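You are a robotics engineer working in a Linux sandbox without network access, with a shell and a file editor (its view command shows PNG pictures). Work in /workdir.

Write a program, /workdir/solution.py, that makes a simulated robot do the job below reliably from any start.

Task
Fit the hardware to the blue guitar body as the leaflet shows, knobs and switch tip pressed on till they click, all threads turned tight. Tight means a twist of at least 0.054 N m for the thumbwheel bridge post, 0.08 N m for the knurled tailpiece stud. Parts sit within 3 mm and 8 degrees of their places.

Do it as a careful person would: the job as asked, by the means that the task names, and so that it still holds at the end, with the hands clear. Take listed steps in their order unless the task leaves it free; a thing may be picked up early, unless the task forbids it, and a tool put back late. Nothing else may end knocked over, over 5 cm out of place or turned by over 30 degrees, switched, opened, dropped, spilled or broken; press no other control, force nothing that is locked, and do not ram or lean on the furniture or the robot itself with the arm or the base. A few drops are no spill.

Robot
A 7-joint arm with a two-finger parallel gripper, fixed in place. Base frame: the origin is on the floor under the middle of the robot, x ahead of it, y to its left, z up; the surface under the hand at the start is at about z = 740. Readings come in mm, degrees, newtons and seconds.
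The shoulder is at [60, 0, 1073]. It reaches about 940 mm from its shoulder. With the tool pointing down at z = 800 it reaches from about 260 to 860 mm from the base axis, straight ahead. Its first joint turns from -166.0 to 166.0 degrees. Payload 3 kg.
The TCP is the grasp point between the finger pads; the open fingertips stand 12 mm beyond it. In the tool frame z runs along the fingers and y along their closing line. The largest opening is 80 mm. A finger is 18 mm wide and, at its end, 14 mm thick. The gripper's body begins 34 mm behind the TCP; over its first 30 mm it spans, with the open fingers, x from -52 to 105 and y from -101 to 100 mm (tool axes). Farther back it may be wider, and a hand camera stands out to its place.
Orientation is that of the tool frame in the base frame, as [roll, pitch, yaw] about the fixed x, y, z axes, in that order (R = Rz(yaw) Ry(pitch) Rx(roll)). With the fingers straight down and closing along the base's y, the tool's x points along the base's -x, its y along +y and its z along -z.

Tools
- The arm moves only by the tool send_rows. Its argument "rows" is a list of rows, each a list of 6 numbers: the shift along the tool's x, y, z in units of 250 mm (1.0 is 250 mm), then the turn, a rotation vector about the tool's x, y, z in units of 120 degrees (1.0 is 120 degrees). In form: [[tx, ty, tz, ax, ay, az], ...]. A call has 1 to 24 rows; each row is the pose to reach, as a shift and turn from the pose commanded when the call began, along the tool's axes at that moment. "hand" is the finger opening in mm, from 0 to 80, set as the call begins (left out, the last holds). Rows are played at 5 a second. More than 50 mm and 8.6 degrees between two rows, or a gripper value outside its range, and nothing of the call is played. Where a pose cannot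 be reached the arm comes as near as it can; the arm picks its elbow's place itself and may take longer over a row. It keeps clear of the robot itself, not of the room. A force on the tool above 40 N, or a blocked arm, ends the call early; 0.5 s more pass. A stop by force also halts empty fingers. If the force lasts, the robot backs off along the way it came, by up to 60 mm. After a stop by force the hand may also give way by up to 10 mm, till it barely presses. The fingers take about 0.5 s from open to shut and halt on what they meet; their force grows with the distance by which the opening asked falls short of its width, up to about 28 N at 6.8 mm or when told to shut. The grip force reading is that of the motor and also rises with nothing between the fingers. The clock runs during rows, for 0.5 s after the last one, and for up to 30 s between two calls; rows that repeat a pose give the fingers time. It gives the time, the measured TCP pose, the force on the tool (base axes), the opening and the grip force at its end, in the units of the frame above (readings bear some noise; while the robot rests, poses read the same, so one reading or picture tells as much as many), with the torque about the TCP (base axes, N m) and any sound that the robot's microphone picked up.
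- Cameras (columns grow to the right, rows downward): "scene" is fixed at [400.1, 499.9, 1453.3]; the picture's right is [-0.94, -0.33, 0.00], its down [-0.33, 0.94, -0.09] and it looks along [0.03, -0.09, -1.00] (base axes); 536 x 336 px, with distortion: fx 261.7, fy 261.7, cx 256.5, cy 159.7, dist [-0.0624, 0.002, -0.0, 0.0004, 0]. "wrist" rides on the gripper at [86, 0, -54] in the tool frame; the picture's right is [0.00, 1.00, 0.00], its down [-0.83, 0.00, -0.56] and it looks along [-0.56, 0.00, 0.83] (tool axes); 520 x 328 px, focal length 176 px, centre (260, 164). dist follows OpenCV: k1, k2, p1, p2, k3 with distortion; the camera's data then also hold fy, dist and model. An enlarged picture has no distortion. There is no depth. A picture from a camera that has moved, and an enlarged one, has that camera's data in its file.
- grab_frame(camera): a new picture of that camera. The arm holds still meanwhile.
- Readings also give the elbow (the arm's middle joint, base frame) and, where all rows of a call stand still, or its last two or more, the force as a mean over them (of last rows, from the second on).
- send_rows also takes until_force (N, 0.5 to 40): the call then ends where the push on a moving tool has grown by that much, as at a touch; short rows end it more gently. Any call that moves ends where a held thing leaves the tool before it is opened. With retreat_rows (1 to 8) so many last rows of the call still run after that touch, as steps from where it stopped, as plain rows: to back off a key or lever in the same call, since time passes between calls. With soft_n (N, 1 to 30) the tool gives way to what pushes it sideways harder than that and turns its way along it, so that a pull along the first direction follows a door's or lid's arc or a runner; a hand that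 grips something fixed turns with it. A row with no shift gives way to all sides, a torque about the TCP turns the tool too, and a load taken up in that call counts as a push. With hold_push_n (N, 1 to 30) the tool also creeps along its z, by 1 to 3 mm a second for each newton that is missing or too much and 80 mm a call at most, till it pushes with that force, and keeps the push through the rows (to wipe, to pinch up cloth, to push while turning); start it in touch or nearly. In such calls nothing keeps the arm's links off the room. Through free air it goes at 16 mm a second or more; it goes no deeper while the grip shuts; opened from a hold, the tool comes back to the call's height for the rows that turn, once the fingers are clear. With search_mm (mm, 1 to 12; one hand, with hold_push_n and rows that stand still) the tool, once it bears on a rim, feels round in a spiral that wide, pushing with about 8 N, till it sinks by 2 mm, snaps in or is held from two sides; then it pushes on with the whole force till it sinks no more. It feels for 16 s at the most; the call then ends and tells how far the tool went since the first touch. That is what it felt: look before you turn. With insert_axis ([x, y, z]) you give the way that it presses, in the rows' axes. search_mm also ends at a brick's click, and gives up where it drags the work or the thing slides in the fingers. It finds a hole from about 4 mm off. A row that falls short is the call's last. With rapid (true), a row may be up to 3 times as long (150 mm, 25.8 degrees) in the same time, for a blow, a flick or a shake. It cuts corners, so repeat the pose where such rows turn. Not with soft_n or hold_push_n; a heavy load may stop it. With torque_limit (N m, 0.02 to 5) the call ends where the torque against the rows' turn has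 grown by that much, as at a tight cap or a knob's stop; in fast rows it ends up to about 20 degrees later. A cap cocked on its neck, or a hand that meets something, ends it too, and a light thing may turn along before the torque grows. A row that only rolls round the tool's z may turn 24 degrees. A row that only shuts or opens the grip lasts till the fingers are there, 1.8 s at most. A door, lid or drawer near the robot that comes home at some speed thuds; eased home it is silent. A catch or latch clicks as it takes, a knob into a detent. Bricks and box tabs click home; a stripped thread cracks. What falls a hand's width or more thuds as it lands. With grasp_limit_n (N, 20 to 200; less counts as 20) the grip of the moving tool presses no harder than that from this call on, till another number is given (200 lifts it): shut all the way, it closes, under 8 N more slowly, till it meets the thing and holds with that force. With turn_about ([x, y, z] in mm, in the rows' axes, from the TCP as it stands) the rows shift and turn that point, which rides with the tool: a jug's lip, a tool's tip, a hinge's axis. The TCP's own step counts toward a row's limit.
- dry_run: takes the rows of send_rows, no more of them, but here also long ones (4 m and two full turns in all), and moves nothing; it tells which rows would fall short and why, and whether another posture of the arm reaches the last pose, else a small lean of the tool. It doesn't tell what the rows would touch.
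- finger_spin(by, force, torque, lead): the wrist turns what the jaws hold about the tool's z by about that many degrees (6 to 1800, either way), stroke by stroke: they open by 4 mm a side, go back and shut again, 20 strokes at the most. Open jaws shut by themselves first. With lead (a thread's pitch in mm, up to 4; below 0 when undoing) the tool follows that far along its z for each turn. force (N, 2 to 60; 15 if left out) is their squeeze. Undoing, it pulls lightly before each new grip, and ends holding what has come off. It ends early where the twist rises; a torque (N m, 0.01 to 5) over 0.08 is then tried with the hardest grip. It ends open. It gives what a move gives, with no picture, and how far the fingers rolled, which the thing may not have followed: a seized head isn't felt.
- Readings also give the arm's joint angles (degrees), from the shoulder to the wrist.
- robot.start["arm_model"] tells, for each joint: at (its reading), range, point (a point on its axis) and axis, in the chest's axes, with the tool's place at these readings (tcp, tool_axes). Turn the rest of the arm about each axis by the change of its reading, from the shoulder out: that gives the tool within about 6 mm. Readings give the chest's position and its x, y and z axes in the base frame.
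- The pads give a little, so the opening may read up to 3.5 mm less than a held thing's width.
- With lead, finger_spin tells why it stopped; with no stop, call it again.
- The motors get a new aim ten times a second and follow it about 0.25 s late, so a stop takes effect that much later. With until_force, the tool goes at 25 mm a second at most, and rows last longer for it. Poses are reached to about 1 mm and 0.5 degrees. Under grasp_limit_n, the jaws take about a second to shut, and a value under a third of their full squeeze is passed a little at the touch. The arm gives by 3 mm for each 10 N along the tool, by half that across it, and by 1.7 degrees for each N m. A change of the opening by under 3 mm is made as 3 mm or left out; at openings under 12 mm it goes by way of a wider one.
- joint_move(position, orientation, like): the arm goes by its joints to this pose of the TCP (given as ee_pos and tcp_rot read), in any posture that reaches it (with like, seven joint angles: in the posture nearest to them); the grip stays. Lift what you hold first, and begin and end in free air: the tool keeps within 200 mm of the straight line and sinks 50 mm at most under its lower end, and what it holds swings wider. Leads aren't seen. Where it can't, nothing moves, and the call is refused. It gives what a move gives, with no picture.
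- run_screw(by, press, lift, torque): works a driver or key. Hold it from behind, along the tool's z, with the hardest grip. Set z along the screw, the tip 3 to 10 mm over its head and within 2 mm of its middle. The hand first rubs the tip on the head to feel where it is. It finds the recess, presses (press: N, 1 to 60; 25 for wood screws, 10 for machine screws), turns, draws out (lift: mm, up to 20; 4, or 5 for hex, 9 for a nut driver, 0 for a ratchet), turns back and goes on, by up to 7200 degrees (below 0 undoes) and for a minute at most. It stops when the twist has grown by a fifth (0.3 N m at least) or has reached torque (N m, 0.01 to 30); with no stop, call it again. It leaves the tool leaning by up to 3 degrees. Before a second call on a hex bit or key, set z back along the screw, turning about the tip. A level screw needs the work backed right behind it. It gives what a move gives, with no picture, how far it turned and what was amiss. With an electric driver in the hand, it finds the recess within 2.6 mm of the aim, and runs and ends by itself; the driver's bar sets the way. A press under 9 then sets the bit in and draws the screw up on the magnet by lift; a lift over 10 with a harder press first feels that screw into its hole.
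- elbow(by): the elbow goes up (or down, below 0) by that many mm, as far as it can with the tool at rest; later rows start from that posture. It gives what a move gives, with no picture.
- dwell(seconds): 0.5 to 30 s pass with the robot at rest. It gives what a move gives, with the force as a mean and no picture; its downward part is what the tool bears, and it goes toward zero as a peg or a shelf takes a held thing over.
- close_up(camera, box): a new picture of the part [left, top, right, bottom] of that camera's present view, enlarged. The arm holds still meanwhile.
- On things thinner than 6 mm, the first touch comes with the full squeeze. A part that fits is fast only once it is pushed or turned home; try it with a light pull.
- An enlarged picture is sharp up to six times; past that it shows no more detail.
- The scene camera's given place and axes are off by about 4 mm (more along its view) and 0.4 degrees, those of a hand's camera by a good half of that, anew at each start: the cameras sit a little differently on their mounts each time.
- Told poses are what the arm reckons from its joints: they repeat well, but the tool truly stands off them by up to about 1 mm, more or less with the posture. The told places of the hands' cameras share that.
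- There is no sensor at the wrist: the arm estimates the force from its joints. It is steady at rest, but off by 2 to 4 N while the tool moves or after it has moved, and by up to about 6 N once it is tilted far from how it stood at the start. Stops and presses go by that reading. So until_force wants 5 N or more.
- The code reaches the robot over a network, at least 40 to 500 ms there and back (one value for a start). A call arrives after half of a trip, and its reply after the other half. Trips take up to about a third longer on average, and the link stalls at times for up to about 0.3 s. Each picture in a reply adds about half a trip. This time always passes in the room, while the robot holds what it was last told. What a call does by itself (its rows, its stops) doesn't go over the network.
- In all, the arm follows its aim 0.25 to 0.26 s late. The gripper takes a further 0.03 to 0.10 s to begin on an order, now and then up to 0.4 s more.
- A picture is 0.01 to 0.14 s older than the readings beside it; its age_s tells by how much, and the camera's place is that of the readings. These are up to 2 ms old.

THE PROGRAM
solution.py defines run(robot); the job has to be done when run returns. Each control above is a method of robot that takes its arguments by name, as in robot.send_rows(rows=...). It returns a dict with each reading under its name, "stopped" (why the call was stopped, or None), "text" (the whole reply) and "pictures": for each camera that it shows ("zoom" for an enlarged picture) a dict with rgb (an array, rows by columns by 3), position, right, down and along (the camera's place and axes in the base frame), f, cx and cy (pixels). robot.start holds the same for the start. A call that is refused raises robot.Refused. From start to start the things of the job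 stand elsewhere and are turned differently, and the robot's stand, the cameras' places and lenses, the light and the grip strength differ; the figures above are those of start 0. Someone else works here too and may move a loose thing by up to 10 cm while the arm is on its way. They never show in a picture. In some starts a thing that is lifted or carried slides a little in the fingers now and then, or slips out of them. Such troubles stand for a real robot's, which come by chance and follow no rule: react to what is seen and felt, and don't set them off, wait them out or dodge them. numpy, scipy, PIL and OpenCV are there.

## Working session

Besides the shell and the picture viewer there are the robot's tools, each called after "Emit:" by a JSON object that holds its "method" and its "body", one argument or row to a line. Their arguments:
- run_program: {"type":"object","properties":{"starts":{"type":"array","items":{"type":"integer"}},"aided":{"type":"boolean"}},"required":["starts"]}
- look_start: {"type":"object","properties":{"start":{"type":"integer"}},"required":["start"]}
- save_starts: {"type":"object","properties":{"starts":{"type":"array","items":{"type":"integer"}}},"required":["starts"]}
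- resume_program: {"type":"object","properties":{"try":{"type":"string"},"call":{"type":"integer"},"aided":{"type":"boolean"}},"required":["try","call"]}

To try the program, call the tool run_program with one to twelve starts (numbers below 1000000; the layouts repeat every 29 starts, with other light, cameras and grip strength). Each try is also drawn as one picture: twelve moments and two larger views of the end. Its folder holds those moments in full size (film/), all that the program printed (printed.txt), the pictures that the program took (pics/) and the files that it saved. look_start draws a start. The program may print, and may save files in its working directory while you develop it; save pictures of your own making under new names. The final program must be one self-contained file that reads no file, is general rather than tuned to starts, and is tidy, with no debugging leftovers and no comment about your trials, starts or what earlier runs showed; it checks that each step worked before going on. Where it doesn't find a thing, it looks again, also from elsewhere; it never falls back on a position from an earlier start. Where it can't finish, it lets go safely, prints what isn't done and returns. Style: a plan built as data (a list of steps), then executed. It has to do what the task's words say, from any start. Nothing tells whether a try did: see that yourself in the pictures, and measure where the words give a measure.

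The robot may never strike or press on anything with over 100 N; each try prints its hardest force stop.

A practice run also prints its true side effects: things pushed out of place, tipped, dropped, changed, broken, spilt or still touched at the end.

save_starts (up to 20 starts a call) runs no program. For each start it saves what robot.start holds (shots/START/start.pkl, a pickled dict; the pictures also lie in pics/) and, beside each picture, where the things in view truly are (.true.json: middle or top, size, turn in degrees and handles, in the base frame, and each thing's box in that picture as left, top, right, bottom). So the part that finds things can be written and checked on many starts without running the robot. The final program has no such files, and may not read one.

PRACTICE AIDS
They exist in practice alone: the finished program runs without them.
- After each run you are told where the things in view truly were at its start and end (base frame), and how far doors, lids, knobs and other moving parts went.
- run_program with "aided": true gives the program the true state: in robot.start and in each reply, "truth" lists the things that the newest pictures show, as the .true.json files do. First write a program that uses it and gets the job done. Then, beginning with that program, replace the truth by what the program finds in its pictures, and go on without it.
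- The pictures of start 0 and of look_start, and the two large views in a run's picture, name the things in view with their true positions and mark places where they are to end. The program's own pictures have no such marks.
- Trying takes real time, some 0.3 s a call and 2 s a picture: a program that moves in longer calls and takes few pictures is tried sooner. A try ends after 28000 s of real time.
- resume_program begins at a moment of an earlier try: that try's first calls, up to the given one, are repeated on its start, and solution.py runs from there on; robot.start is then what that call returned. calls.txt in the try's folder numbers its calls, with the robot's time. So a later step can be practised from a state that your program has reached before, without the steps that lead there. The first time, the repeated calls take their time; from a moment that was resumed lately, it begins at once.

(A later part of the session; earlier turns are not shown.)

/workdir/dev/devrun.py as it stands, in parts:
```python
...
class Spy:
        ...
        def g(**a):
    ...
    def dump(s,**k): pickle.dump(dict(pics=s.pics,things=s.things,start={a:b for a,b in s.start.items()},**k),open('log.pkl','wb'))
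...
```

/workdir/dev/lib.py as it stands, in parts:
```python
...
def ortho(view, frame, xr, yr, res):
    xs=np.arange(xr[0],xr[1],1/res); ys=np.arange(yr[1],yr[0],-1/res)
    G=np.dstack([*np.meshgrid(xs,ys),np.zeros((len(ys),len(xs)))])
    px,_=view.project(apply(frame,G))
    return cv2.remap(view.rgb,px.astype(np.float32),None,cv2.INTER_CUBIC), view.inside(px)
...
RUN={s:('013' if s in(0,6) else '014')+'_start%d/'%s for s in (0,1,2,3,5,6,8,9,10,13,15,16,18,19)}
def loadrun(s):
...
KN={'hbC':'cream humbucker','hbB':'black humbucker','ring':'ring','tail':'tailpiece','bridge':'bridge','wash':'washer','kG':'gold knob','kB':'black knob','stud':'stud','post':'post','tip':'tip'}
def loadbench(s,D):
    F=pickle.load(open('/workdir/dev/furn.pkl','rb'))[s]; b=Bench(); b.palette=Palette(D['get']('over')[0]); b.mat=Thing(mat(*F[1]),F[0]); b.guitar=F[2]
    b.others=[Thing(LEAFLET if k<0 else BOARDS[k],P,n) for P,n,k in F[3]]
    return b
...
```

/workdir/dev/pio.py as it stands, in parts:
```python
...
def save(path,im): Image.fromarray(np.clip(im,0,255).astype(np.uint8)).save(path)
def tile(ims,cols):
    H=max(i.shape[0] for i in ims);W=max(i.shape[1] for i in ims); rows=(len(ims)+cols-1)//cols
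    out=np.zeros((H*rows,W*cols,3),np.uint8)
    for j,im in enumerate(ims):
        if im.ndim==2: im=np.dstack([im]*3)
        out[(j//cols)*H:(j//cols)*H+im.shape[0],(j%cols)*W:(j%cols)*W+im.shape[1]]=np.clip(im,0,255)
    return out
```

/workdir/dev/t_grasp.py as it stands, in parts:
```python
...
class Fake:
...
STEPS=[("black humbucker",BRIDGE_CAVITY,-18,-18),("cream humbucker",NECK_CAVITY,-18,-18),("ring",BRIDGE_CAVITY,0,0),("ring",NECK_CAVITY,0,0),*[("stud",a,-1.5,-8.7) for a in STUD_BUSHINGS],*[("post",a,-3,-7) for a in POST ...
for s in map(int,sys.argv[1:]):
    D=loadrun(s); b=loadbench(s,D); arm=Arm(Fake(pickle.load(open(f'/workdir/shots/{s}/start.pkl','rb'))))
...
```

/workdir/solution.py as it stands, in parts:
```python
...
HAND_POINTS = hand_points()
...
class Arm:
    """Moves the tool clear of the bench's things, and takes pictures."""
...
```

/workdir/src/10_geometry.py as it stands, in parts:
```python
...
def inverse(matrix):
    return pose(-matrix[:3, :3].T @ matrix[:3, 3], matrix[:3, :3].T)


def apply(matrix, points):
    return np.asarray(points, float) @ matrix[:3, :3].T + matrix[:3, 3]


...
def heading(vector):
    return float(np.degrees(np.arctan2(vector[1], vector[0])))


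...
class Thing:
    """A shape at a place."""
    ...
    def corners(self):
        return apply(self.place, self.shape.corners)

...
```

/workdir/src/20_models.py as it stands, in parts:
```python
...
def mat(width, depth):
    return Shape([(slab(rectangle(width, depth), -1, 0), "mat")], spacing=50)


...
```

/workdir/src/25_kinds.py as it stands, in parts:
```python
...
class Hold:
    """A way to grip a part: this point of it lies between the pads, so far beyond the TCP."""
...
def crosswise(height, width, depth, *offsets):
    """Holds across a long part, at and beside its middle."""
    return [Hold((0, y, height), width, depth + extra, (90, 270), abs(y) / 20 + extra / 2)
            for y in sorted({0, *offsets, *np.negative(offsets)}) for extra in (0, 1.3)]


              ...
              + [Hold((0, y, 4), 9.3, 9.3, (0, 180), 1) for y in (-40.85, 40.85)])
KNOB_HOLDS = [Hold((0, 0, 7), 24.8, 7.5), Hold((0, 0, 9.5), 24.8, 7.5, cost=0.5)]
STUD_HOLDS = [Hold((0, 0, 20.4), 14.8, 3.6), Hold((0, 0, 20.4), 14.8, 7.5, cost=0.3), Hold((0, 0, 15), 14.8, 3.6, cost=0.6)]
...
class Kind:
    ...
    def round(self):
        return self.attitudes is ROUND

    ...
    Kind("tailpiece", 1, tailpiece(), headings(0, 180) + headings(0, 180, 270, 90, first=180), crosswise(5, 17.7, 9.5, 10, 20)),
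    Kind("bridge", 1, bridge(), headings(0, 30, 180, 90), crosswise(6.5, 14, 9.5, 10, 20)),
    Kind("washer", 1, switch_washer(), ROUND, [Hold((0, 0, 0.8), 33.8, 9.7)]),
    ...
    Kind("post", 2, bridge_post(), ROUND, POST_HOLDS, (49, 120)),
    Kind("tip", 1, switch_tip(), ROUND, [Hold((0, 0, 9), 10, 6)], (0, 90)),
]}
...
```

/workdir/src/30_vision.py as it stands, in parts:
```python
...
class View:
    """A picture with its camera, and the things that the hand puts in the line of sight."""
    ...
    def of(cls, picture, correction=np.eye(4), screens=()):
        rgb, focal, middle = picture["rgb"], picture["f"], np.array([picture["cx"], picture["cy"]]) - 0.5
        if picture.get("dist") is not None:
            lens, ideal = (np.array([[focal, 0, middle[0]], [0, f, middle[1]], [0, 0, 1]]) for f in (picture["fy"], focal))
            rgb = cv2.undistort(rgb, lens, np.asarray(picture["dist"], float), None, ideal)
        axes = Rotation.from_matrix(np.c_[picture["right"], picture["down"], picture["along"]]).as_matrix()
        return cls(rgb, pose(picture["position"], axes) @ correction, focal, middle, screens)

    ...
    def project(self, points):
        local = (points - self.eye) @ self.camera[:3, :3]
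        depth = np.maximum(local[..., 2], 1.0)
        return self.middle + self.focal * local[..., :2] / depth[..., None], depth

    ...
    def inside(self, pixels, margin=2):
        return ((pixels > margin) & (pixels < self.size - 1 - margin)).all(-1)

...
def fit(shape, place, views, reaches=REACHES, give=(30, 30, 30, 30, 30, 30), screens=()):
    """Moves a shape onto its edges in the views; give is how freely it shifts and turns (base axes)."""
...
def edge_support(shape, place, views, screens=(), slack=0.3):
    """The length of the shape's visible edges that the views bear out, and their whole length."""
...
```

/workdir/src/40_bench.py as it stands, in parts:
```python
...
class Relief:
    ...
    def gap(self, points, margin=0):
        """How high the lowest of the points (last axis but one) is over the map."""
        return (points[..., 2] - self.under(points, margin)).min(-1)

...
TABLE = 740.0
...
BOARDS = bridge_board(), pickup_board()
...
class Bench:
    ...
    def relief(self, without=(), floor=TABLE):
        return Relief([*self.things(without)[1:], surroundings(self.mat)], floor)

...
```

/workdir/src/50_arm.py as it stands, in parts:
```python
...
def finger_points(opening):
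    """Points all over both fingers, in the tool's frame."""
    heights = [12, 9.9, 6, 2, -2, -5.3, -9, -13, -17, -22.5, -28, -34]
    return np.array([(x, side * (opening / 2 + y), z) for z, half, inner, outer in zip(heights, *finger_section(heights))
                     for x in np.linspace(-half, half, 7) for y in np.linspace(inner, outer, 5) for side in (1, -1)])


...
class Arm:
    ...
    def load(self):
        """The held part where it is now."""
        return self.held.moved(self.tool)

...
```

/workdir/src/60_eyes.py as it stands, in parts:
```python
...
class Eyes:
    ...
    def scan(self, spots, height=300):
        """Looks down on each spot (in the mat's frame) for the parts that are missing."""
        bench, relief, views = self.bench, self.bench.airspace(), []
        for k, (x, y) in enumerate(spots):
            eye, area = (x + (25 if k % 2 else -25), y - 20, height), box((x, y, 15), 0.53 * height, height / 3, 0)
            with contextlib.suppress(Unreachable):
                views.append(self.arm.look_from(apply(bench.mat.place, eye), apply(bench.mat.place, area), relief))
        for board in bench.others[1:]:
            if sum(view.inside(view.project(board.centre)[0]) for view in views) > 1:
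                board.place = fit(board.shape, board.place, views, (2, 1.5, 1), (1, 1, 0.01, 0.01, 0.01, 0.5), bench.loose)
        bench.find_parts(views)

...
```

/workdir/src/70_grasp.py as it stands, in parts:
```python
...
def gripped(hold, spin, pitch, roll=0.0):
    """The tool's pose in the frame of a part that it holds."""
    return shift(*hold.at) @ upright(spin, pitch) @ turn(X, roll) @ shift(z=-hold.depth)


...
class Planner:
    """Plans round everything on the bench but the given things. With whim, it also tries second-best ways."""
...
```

View /tmp/o.png

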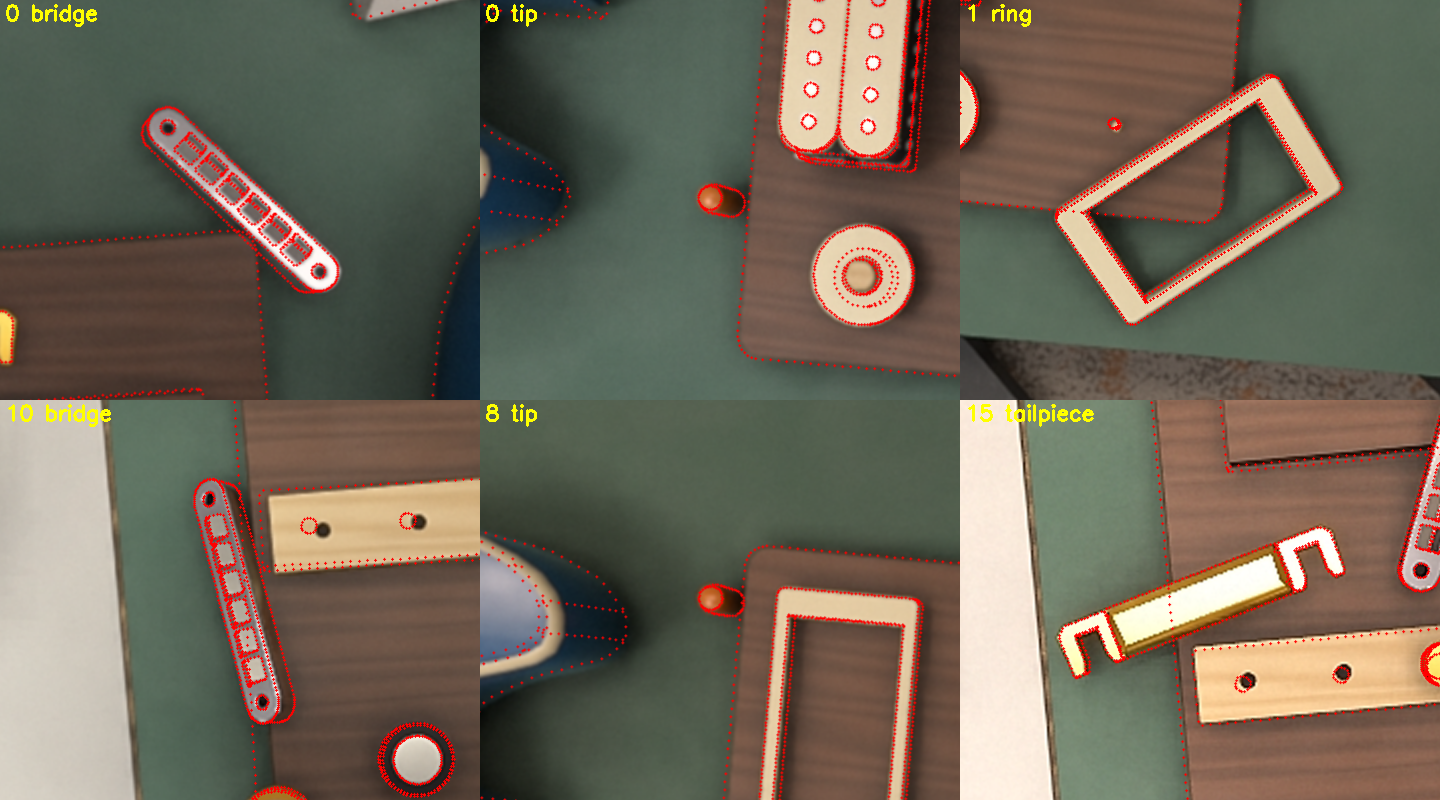

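```bash
cd /workdir && export OMP_NUM_THREADS=1 && cat > /tmp/a.py <<'E'
exec(open('/workdir/dev/t_grasp.py').read().split('for s in map')[0])
ims=[]; F=pickle.load(open('/workdir/dev/furn.pkl','rb'))
for s in RUN:
    D=loadrun(s); b=loadbench(s,D); V=D['get']('tile1','tile-1'); out=''
    for bd in b.others[1:]:
        P0=bd.place; e0=edge_support(bd.shape,P0,V,slack=.7)
        W=[v for v in V if v.inside(v.project(bd.centre)[0],-100)]
        P=fit(bd.shape,P0,W,(6,4,3,2,1.5,1),(9,9,.01,.01,.01,3)); e=edge_support(bd.shape,P,V,slack=.7)
        Q=fit(bd.shape,P0,W,(6,4,3,2,1.5,1),(9,9,2,.01,.01,3)); e2=edge_support(bd.shape,Q,V,slack=.7)
        out+=' | %d %s %.1f  %.2f->%.2f  z%.1f %.2f'%(len(W),(inverse(P0)@P)[:2,3].round(1),heading((inverse(P0)@P)[:3,0]),e0[0]/e0[1],e[0]/e[1],Q[2,3]-740,e2[0]/e2[1]); bd.place=P
    print(s,out)
    F[s]=(*F[s][:3],[(t.place,t.name,BOARDS.index(t.shape) if t.name=='board' else -1) for t in b.others])
pickle.dump(F,open('/workdir/dev/furn.pkl','wb'))
E
python /tmp/a.py
```

```text
0  | 4 [-0.1 -0.9] -0.1  0.46->0.59  z-0.5 0.59 | 3 [-0.3  1.1] 0.0  0.50->0.47  z-1.6 0.54
1  | 3 [-0.1 -0.1] 0.2  0.41->0.44  z-3.0 0.53 | 4 [ 0.4 -0.2] -0.2  0.58->0.60  z-0.8 0.61
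2  | 4 [-1.6  0.8] -0.1  0.37->0.56  z-1.2 0.58 | 4 [-0.8  0.7] -0.5  0.37->0.44  z-2.6 0.59
3  | 4 [-0.8  0.6] -0.2  0.50->0.56  z-1.4 0.57 | 4 [-0.4 -0.6] 0.2  0.38->0.44  z-3.2 0.59
5  | 3 [-0.6  1.5] -0.1  0.35->0.59  z-1.2 0.62 | 3 [1.3 1.2] -0.1  0.38->0.45  z-3.3 0.54
6  | 4 [0.1 0.5] 0.2  0.35->0.40  z-3.4 0.58 | 4 [-0.3  2.1] -0.0  0.30->0.48  z-2.6 0.54
8  | 4 [ 0.2 -1.7] -0.4  0.30->0.51  z-2.6 0.61 | 4 [0.2 0.2] 0.3  0.40->0.43  z-3.1 0.53
9  | 4 [0.7 1.9] 0.3  0.26->0.47  z-2.2 0.51 | 4 [1.1 2.6] 0.2  0.22->0.38  z-3.4 0.53
10  | 4 [-0.7  0.9] 0.4  0.45->0.48  z-2.1 0.56 | 4 [ 2.6 -0.2] 1.7  0.35->0.59  z-0.9 0.60
13  | 4 [-0.2  2.6] 0.5  0.30->0.47  z-2.4 0.53 | 4 [-0.2 -2.5] -0.0  0.34->0.59  z-1.0 0.60
15  | 3 [ 0.1 -1.4] -0.0  0.44->0.50  z-1.8 0.57 | 3 [1.4 1. ] -0.1  0.38->0.63  z-0.3 0.64
16  | 4 [-0.   0.1] 0.1  0.41->0.42  z-2.9 0.55 | 4 [-0.1 -0.6] -0.1  0.49->0.56  z-1.8 0.59
18  | 4 [-0.5  0.6] 0.3  0.50->0.56  z-1.7 0.61 | 4 [-1.   1.5] -0.1  0.37->0.44  z-2.6 0.58
19  | 4 [-0.1  1.4] 0.1  0.37->0.60  z-1.1 0.60 | 4 [-0.7  0.8] -0.0  0.45->0.48  z-1.9 0.57
```

```bash
cd /workdir && export OMP_NUM_THREADS=1 && cat > dev/sub.py <<'E'
def sub(f,a,b,n=1):
    f='/workdir/src/'+[x for x in __import__('os').listdir('/workdir/src') if x.startswith(str(f))][0]
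    s=open(f).read(); assert s.count(a)>=1,(f,a); open(f,'w').write(s.replace(a,b) if n==0 else s.replace(a,b,n))
E
python - <<'E'
exec(open('dev/sub.py').read())
sub(60,'''            if sum(view.inside(view.project(board.centre)[0]) for view in views) > 1:
                board.place = fit(board.shape, board.place, views, (2, 1.5, 1), (1, 1, 0.01, 0.01, 0.01, 0.5), bench.loose)
''','''            if sum(view.inside(view.project(board.centre)[0], -100) for view in views) > 2:
                board.place = fit(board.shape, board.place, views, (6, 4, 3, 2, 1.5, 1), (9, 9, 3, 0.01, 0.01, 3), bench.loose)
                board.place[2, 3] = TABLE
''')
sub(25,'''    return [Hold((0, y, height), width, depth + extra, (90, 270), abs(y) / 20 + extra / 2)
            for y in sorted({0, *offsets, *np.negative(offsets)}) for extra in (0, 1.3)]''','''    return [Hold((0, y, height), width, depth, (90, 270), abs(y) / 20) for y in sorted({0, *offsets, *np.negative(offsets)})]''')
sub(25,'crosswise(6.5, 14, 9.5, 10, 20)','crosswise(6.5, 14, 9.5, 10, 20, 29)')
sub(25,'[Hold((0, 0, 9), 10, 6)]','[Hold((0, 0, 9), 10, 6), Hold((0, 0, 12), 10, 7.5, cost=0.5)]')
sub(25,'''KNOB_HOLDS = [Hold((0, 0, 7), 24.8, 7.5), Hold((0, 0, 9.5), 24.8, 7.5, cost=0.5)]''','''KNOB_HOLDS = [Hold((0, 0, 7), 24.8, 7.5), Hold((0, 0, 10), 24.8, 7.5, cost=0.5)]''')
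E
cat > /tmp/a.py <<'E'
exec(open('/workdir/dev/t_grasp.py').read().split('for s in map')[0])
s=10;D=loadrun(s); b=loadbench(s,D); arm=Arm(Fake(pickle.load(open(f'/workdir/shots/{s}/start.pkl','rb'))))
R,_=pickle.load(open(f'/tmp/loc{s}.pkl','rb'))
b.loose=[Thing(KINDS[KN[t['name']]].shape,g[0],KN[t['name']]) for t,g in R if g and t['name'] in('bridge','kG','kB','tail')]
p=[p for p in b.loose if p.name=='bridge'][0]; print([t for t,g in R if t['name']=='bridge'],p.place.round(2))
P=Planner(arm,b,[p]); print('ground',P.relief.gap(apply(p.place,p.shape.at)))
for h in KINDS['bridge'].holds:
  for roll in(0,10,-10,20,-20):
    t=p.place@gripped(h,90,0,roll); print(h.at,roll,'side %.0f'%np.degrees(np.arcsin(t[2,1])),'hand %.1f'%P.relief.gap(apply(t,HAND_POINTS),5),[round(P.relief.gap(apply(t,finger_points(14+2*pl)),m),1) for pl,m,_ in ROOMINESS],round(P.relief.gap(apply(t,finger_points(14))),1))
E
python /tmp/a.py | awk 'NR<8 || /20, 6|0, 0, 6|29/' | sed 's/np.float64//g'
```

```text
[{'name': 'bridge', 'centre': [610.0, -22.0, 753.0], 'size': [14.0, 88.0, 13.0], 'yaw': 59.0, 'tilt': 30, 'foot_top_z': [740.0, 767.0]}] [[ 4.3000e-01 -8.2000e-01  3.8000e-01  6.0772e+02]
 [ 7.2000e-01  5.7000e-01  4.1000e-01 -2.5570e+01]
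 [-5.5000e-01  9.0000e-02  8.3000e-01  7.4859e+02]
 [ 0.0000e+00  0.0000e+00  0.0000e+00  1.0000e+00]]
ground -0.5041372897899237
(0, np.int64(-29), 6.5) 0 side -33 hand -66.0 [(-6.3), (-6.3), (-5.0), (-5.0), (-3.9), (-3.9)] -2.5
(0, np.int64(-29), 6.5) 10 side -43 hand -84.4 [(-9.8), (-9.8), (-8.1), (-8.1), (-6.7), (-6.7)] -5.0
(0, np.int64(-29), 6.5) -10 side -23 hand -46.9 [(-3.1), (-2.5), (-2.4), (-1.4), (-1.7), (-0.6)] -0.0
(0, np.int64(-29), 6.5) 20 side -53 hand -101.7 [(-12.6), (-12.6), (-10.6), (-10.6), (-9.0), (-9.0)] -7.0
(0, np.int64(-29), 6.5) -20 side -13 hand -27.9 [(-5.5), (-4.9), (-4.9), (-4.4), (-4.6), (-4.1)] -3.7
(0, 0, 6.5) 0 side -33 hand -63.2 [(-3.6), (-3.6), (-2.2), (-2.2), (-1.1), (-1.1)] 0.2
(0, 0, 6.5) 10 side -43 hand -81.6 [(-7.1), (-7.1), (-5.3), (-5.3), (-4.0), (-4.0)] -2.3
(0, 0, 6.5) -10 side -23 hand -44.2 [(-0.4), (-0.4), (-1.3), (-0.0), (-0.8), (0.5)] 0.8
(0, 0, 6.5) 20 side -53 hand -98.9 [(-9.9), (-9.9), (-7.9), (-7.9), (-6.3), (-6.3)] -4.3
(0, 0, 6.5) -20 side -13 hand -25.2 [(-2.8), (-2.8), (-3.4), (-2.6), (-3.1), (-2.3)] -2.9
(0, 20, 6.5) 0 side -33 hand -61.3 [(-1.7), (-1.7), (-0.4), (-0.4), (0.7), (0.7)] 2.1
(0, 20, 6.5) 10 side -43 hand -79.8 [(-5.2), (-5.2), (-3.5), (-3.5), (-2.1), (-2.1)] -0.4
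(0, 20, 6.5) -10 side -23 hand -42.3 [(2.2), (2.2), (3.2), (3.2), (4.0), (4.0)] 5.0
(0, 20, 6.5) 20 side -53 hand -97.1 [(-8.1), (-8.0), (-6.0), (-6.0), (-4.4), (-4.4)] -2.4
(0, 20, 6.5) -20 side -13 hand -23.3 [(6.6), (6.6), (6.5), (6.5), (6.0), (6.0)] 5.4
(0, 29, 6.5) 0 side -33 hand -60.5 [(-0.9), (-0.9), (0.5), (0.5), (1.6), (1.6)] 3.0
(0, 29, 6.5) 10 side -43 hand -78.9 [(-4.3), (-4.3), (-2.6), (-2.6), (-1.2), (-1.2)] 0.5
(0, 29, 6.5) -10 side -23 hand -41.5 [(3.1), (3.1), (4.1), (4.1), (4.9), (4.9)] 5.9
(0, 29, 6.5) 20 side -53 hand -96.2 [(-8.0), (-7.1), (-5.1), (-5.1), (-3.5), (-3.5)] -1.6
(0, 29, 6.5) -20 side -13 hand -22.5 [(7.4), (7.4), (7.3), (7.3), (6.9), (6.9)] 6.3
```

```bash
cd /workdir && export OMP_NUM_THREADS=1 && cat > /tmp/a.py <<'E'
exec(open('/workdir/dev/t_grasp.py').read().split('for s in map')[0])
ims=[]
for s in (0,1,2,3,5,6,8,9,10,13,15,16):
    D=loadrun(s); b=loadbench(s,D); v=D['get']('over')[0]
    sv=View.of(pickle.load(open(f'/workdir/shots/{s}/start.pkl','rb'))['pictures']['scene'])
    im,ok=ortho(sv,b.mat.place,(-850,850),(-400,400),.31); im[~ok]=0
    im2,ok2=ortho(v,b.mat.place,(-850,850),(-400,400),.31); im[ok2]=im2[ok2]
    w=b.mat.shape.corners[:,0].max()
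    for x in(w+60,-w-60,w+140,-w-140): im[::4,int((x+850)*.31)]=(255,0,0)
    cv2.putText(im,f'{s} {2*w:.0f}',(5,20),0,.6,(255,255,0),2); ims.append(im)
save('/tmp/o.png',tile(ims,3))
E
python /tmp/a.py
```

```text
(no output)
```

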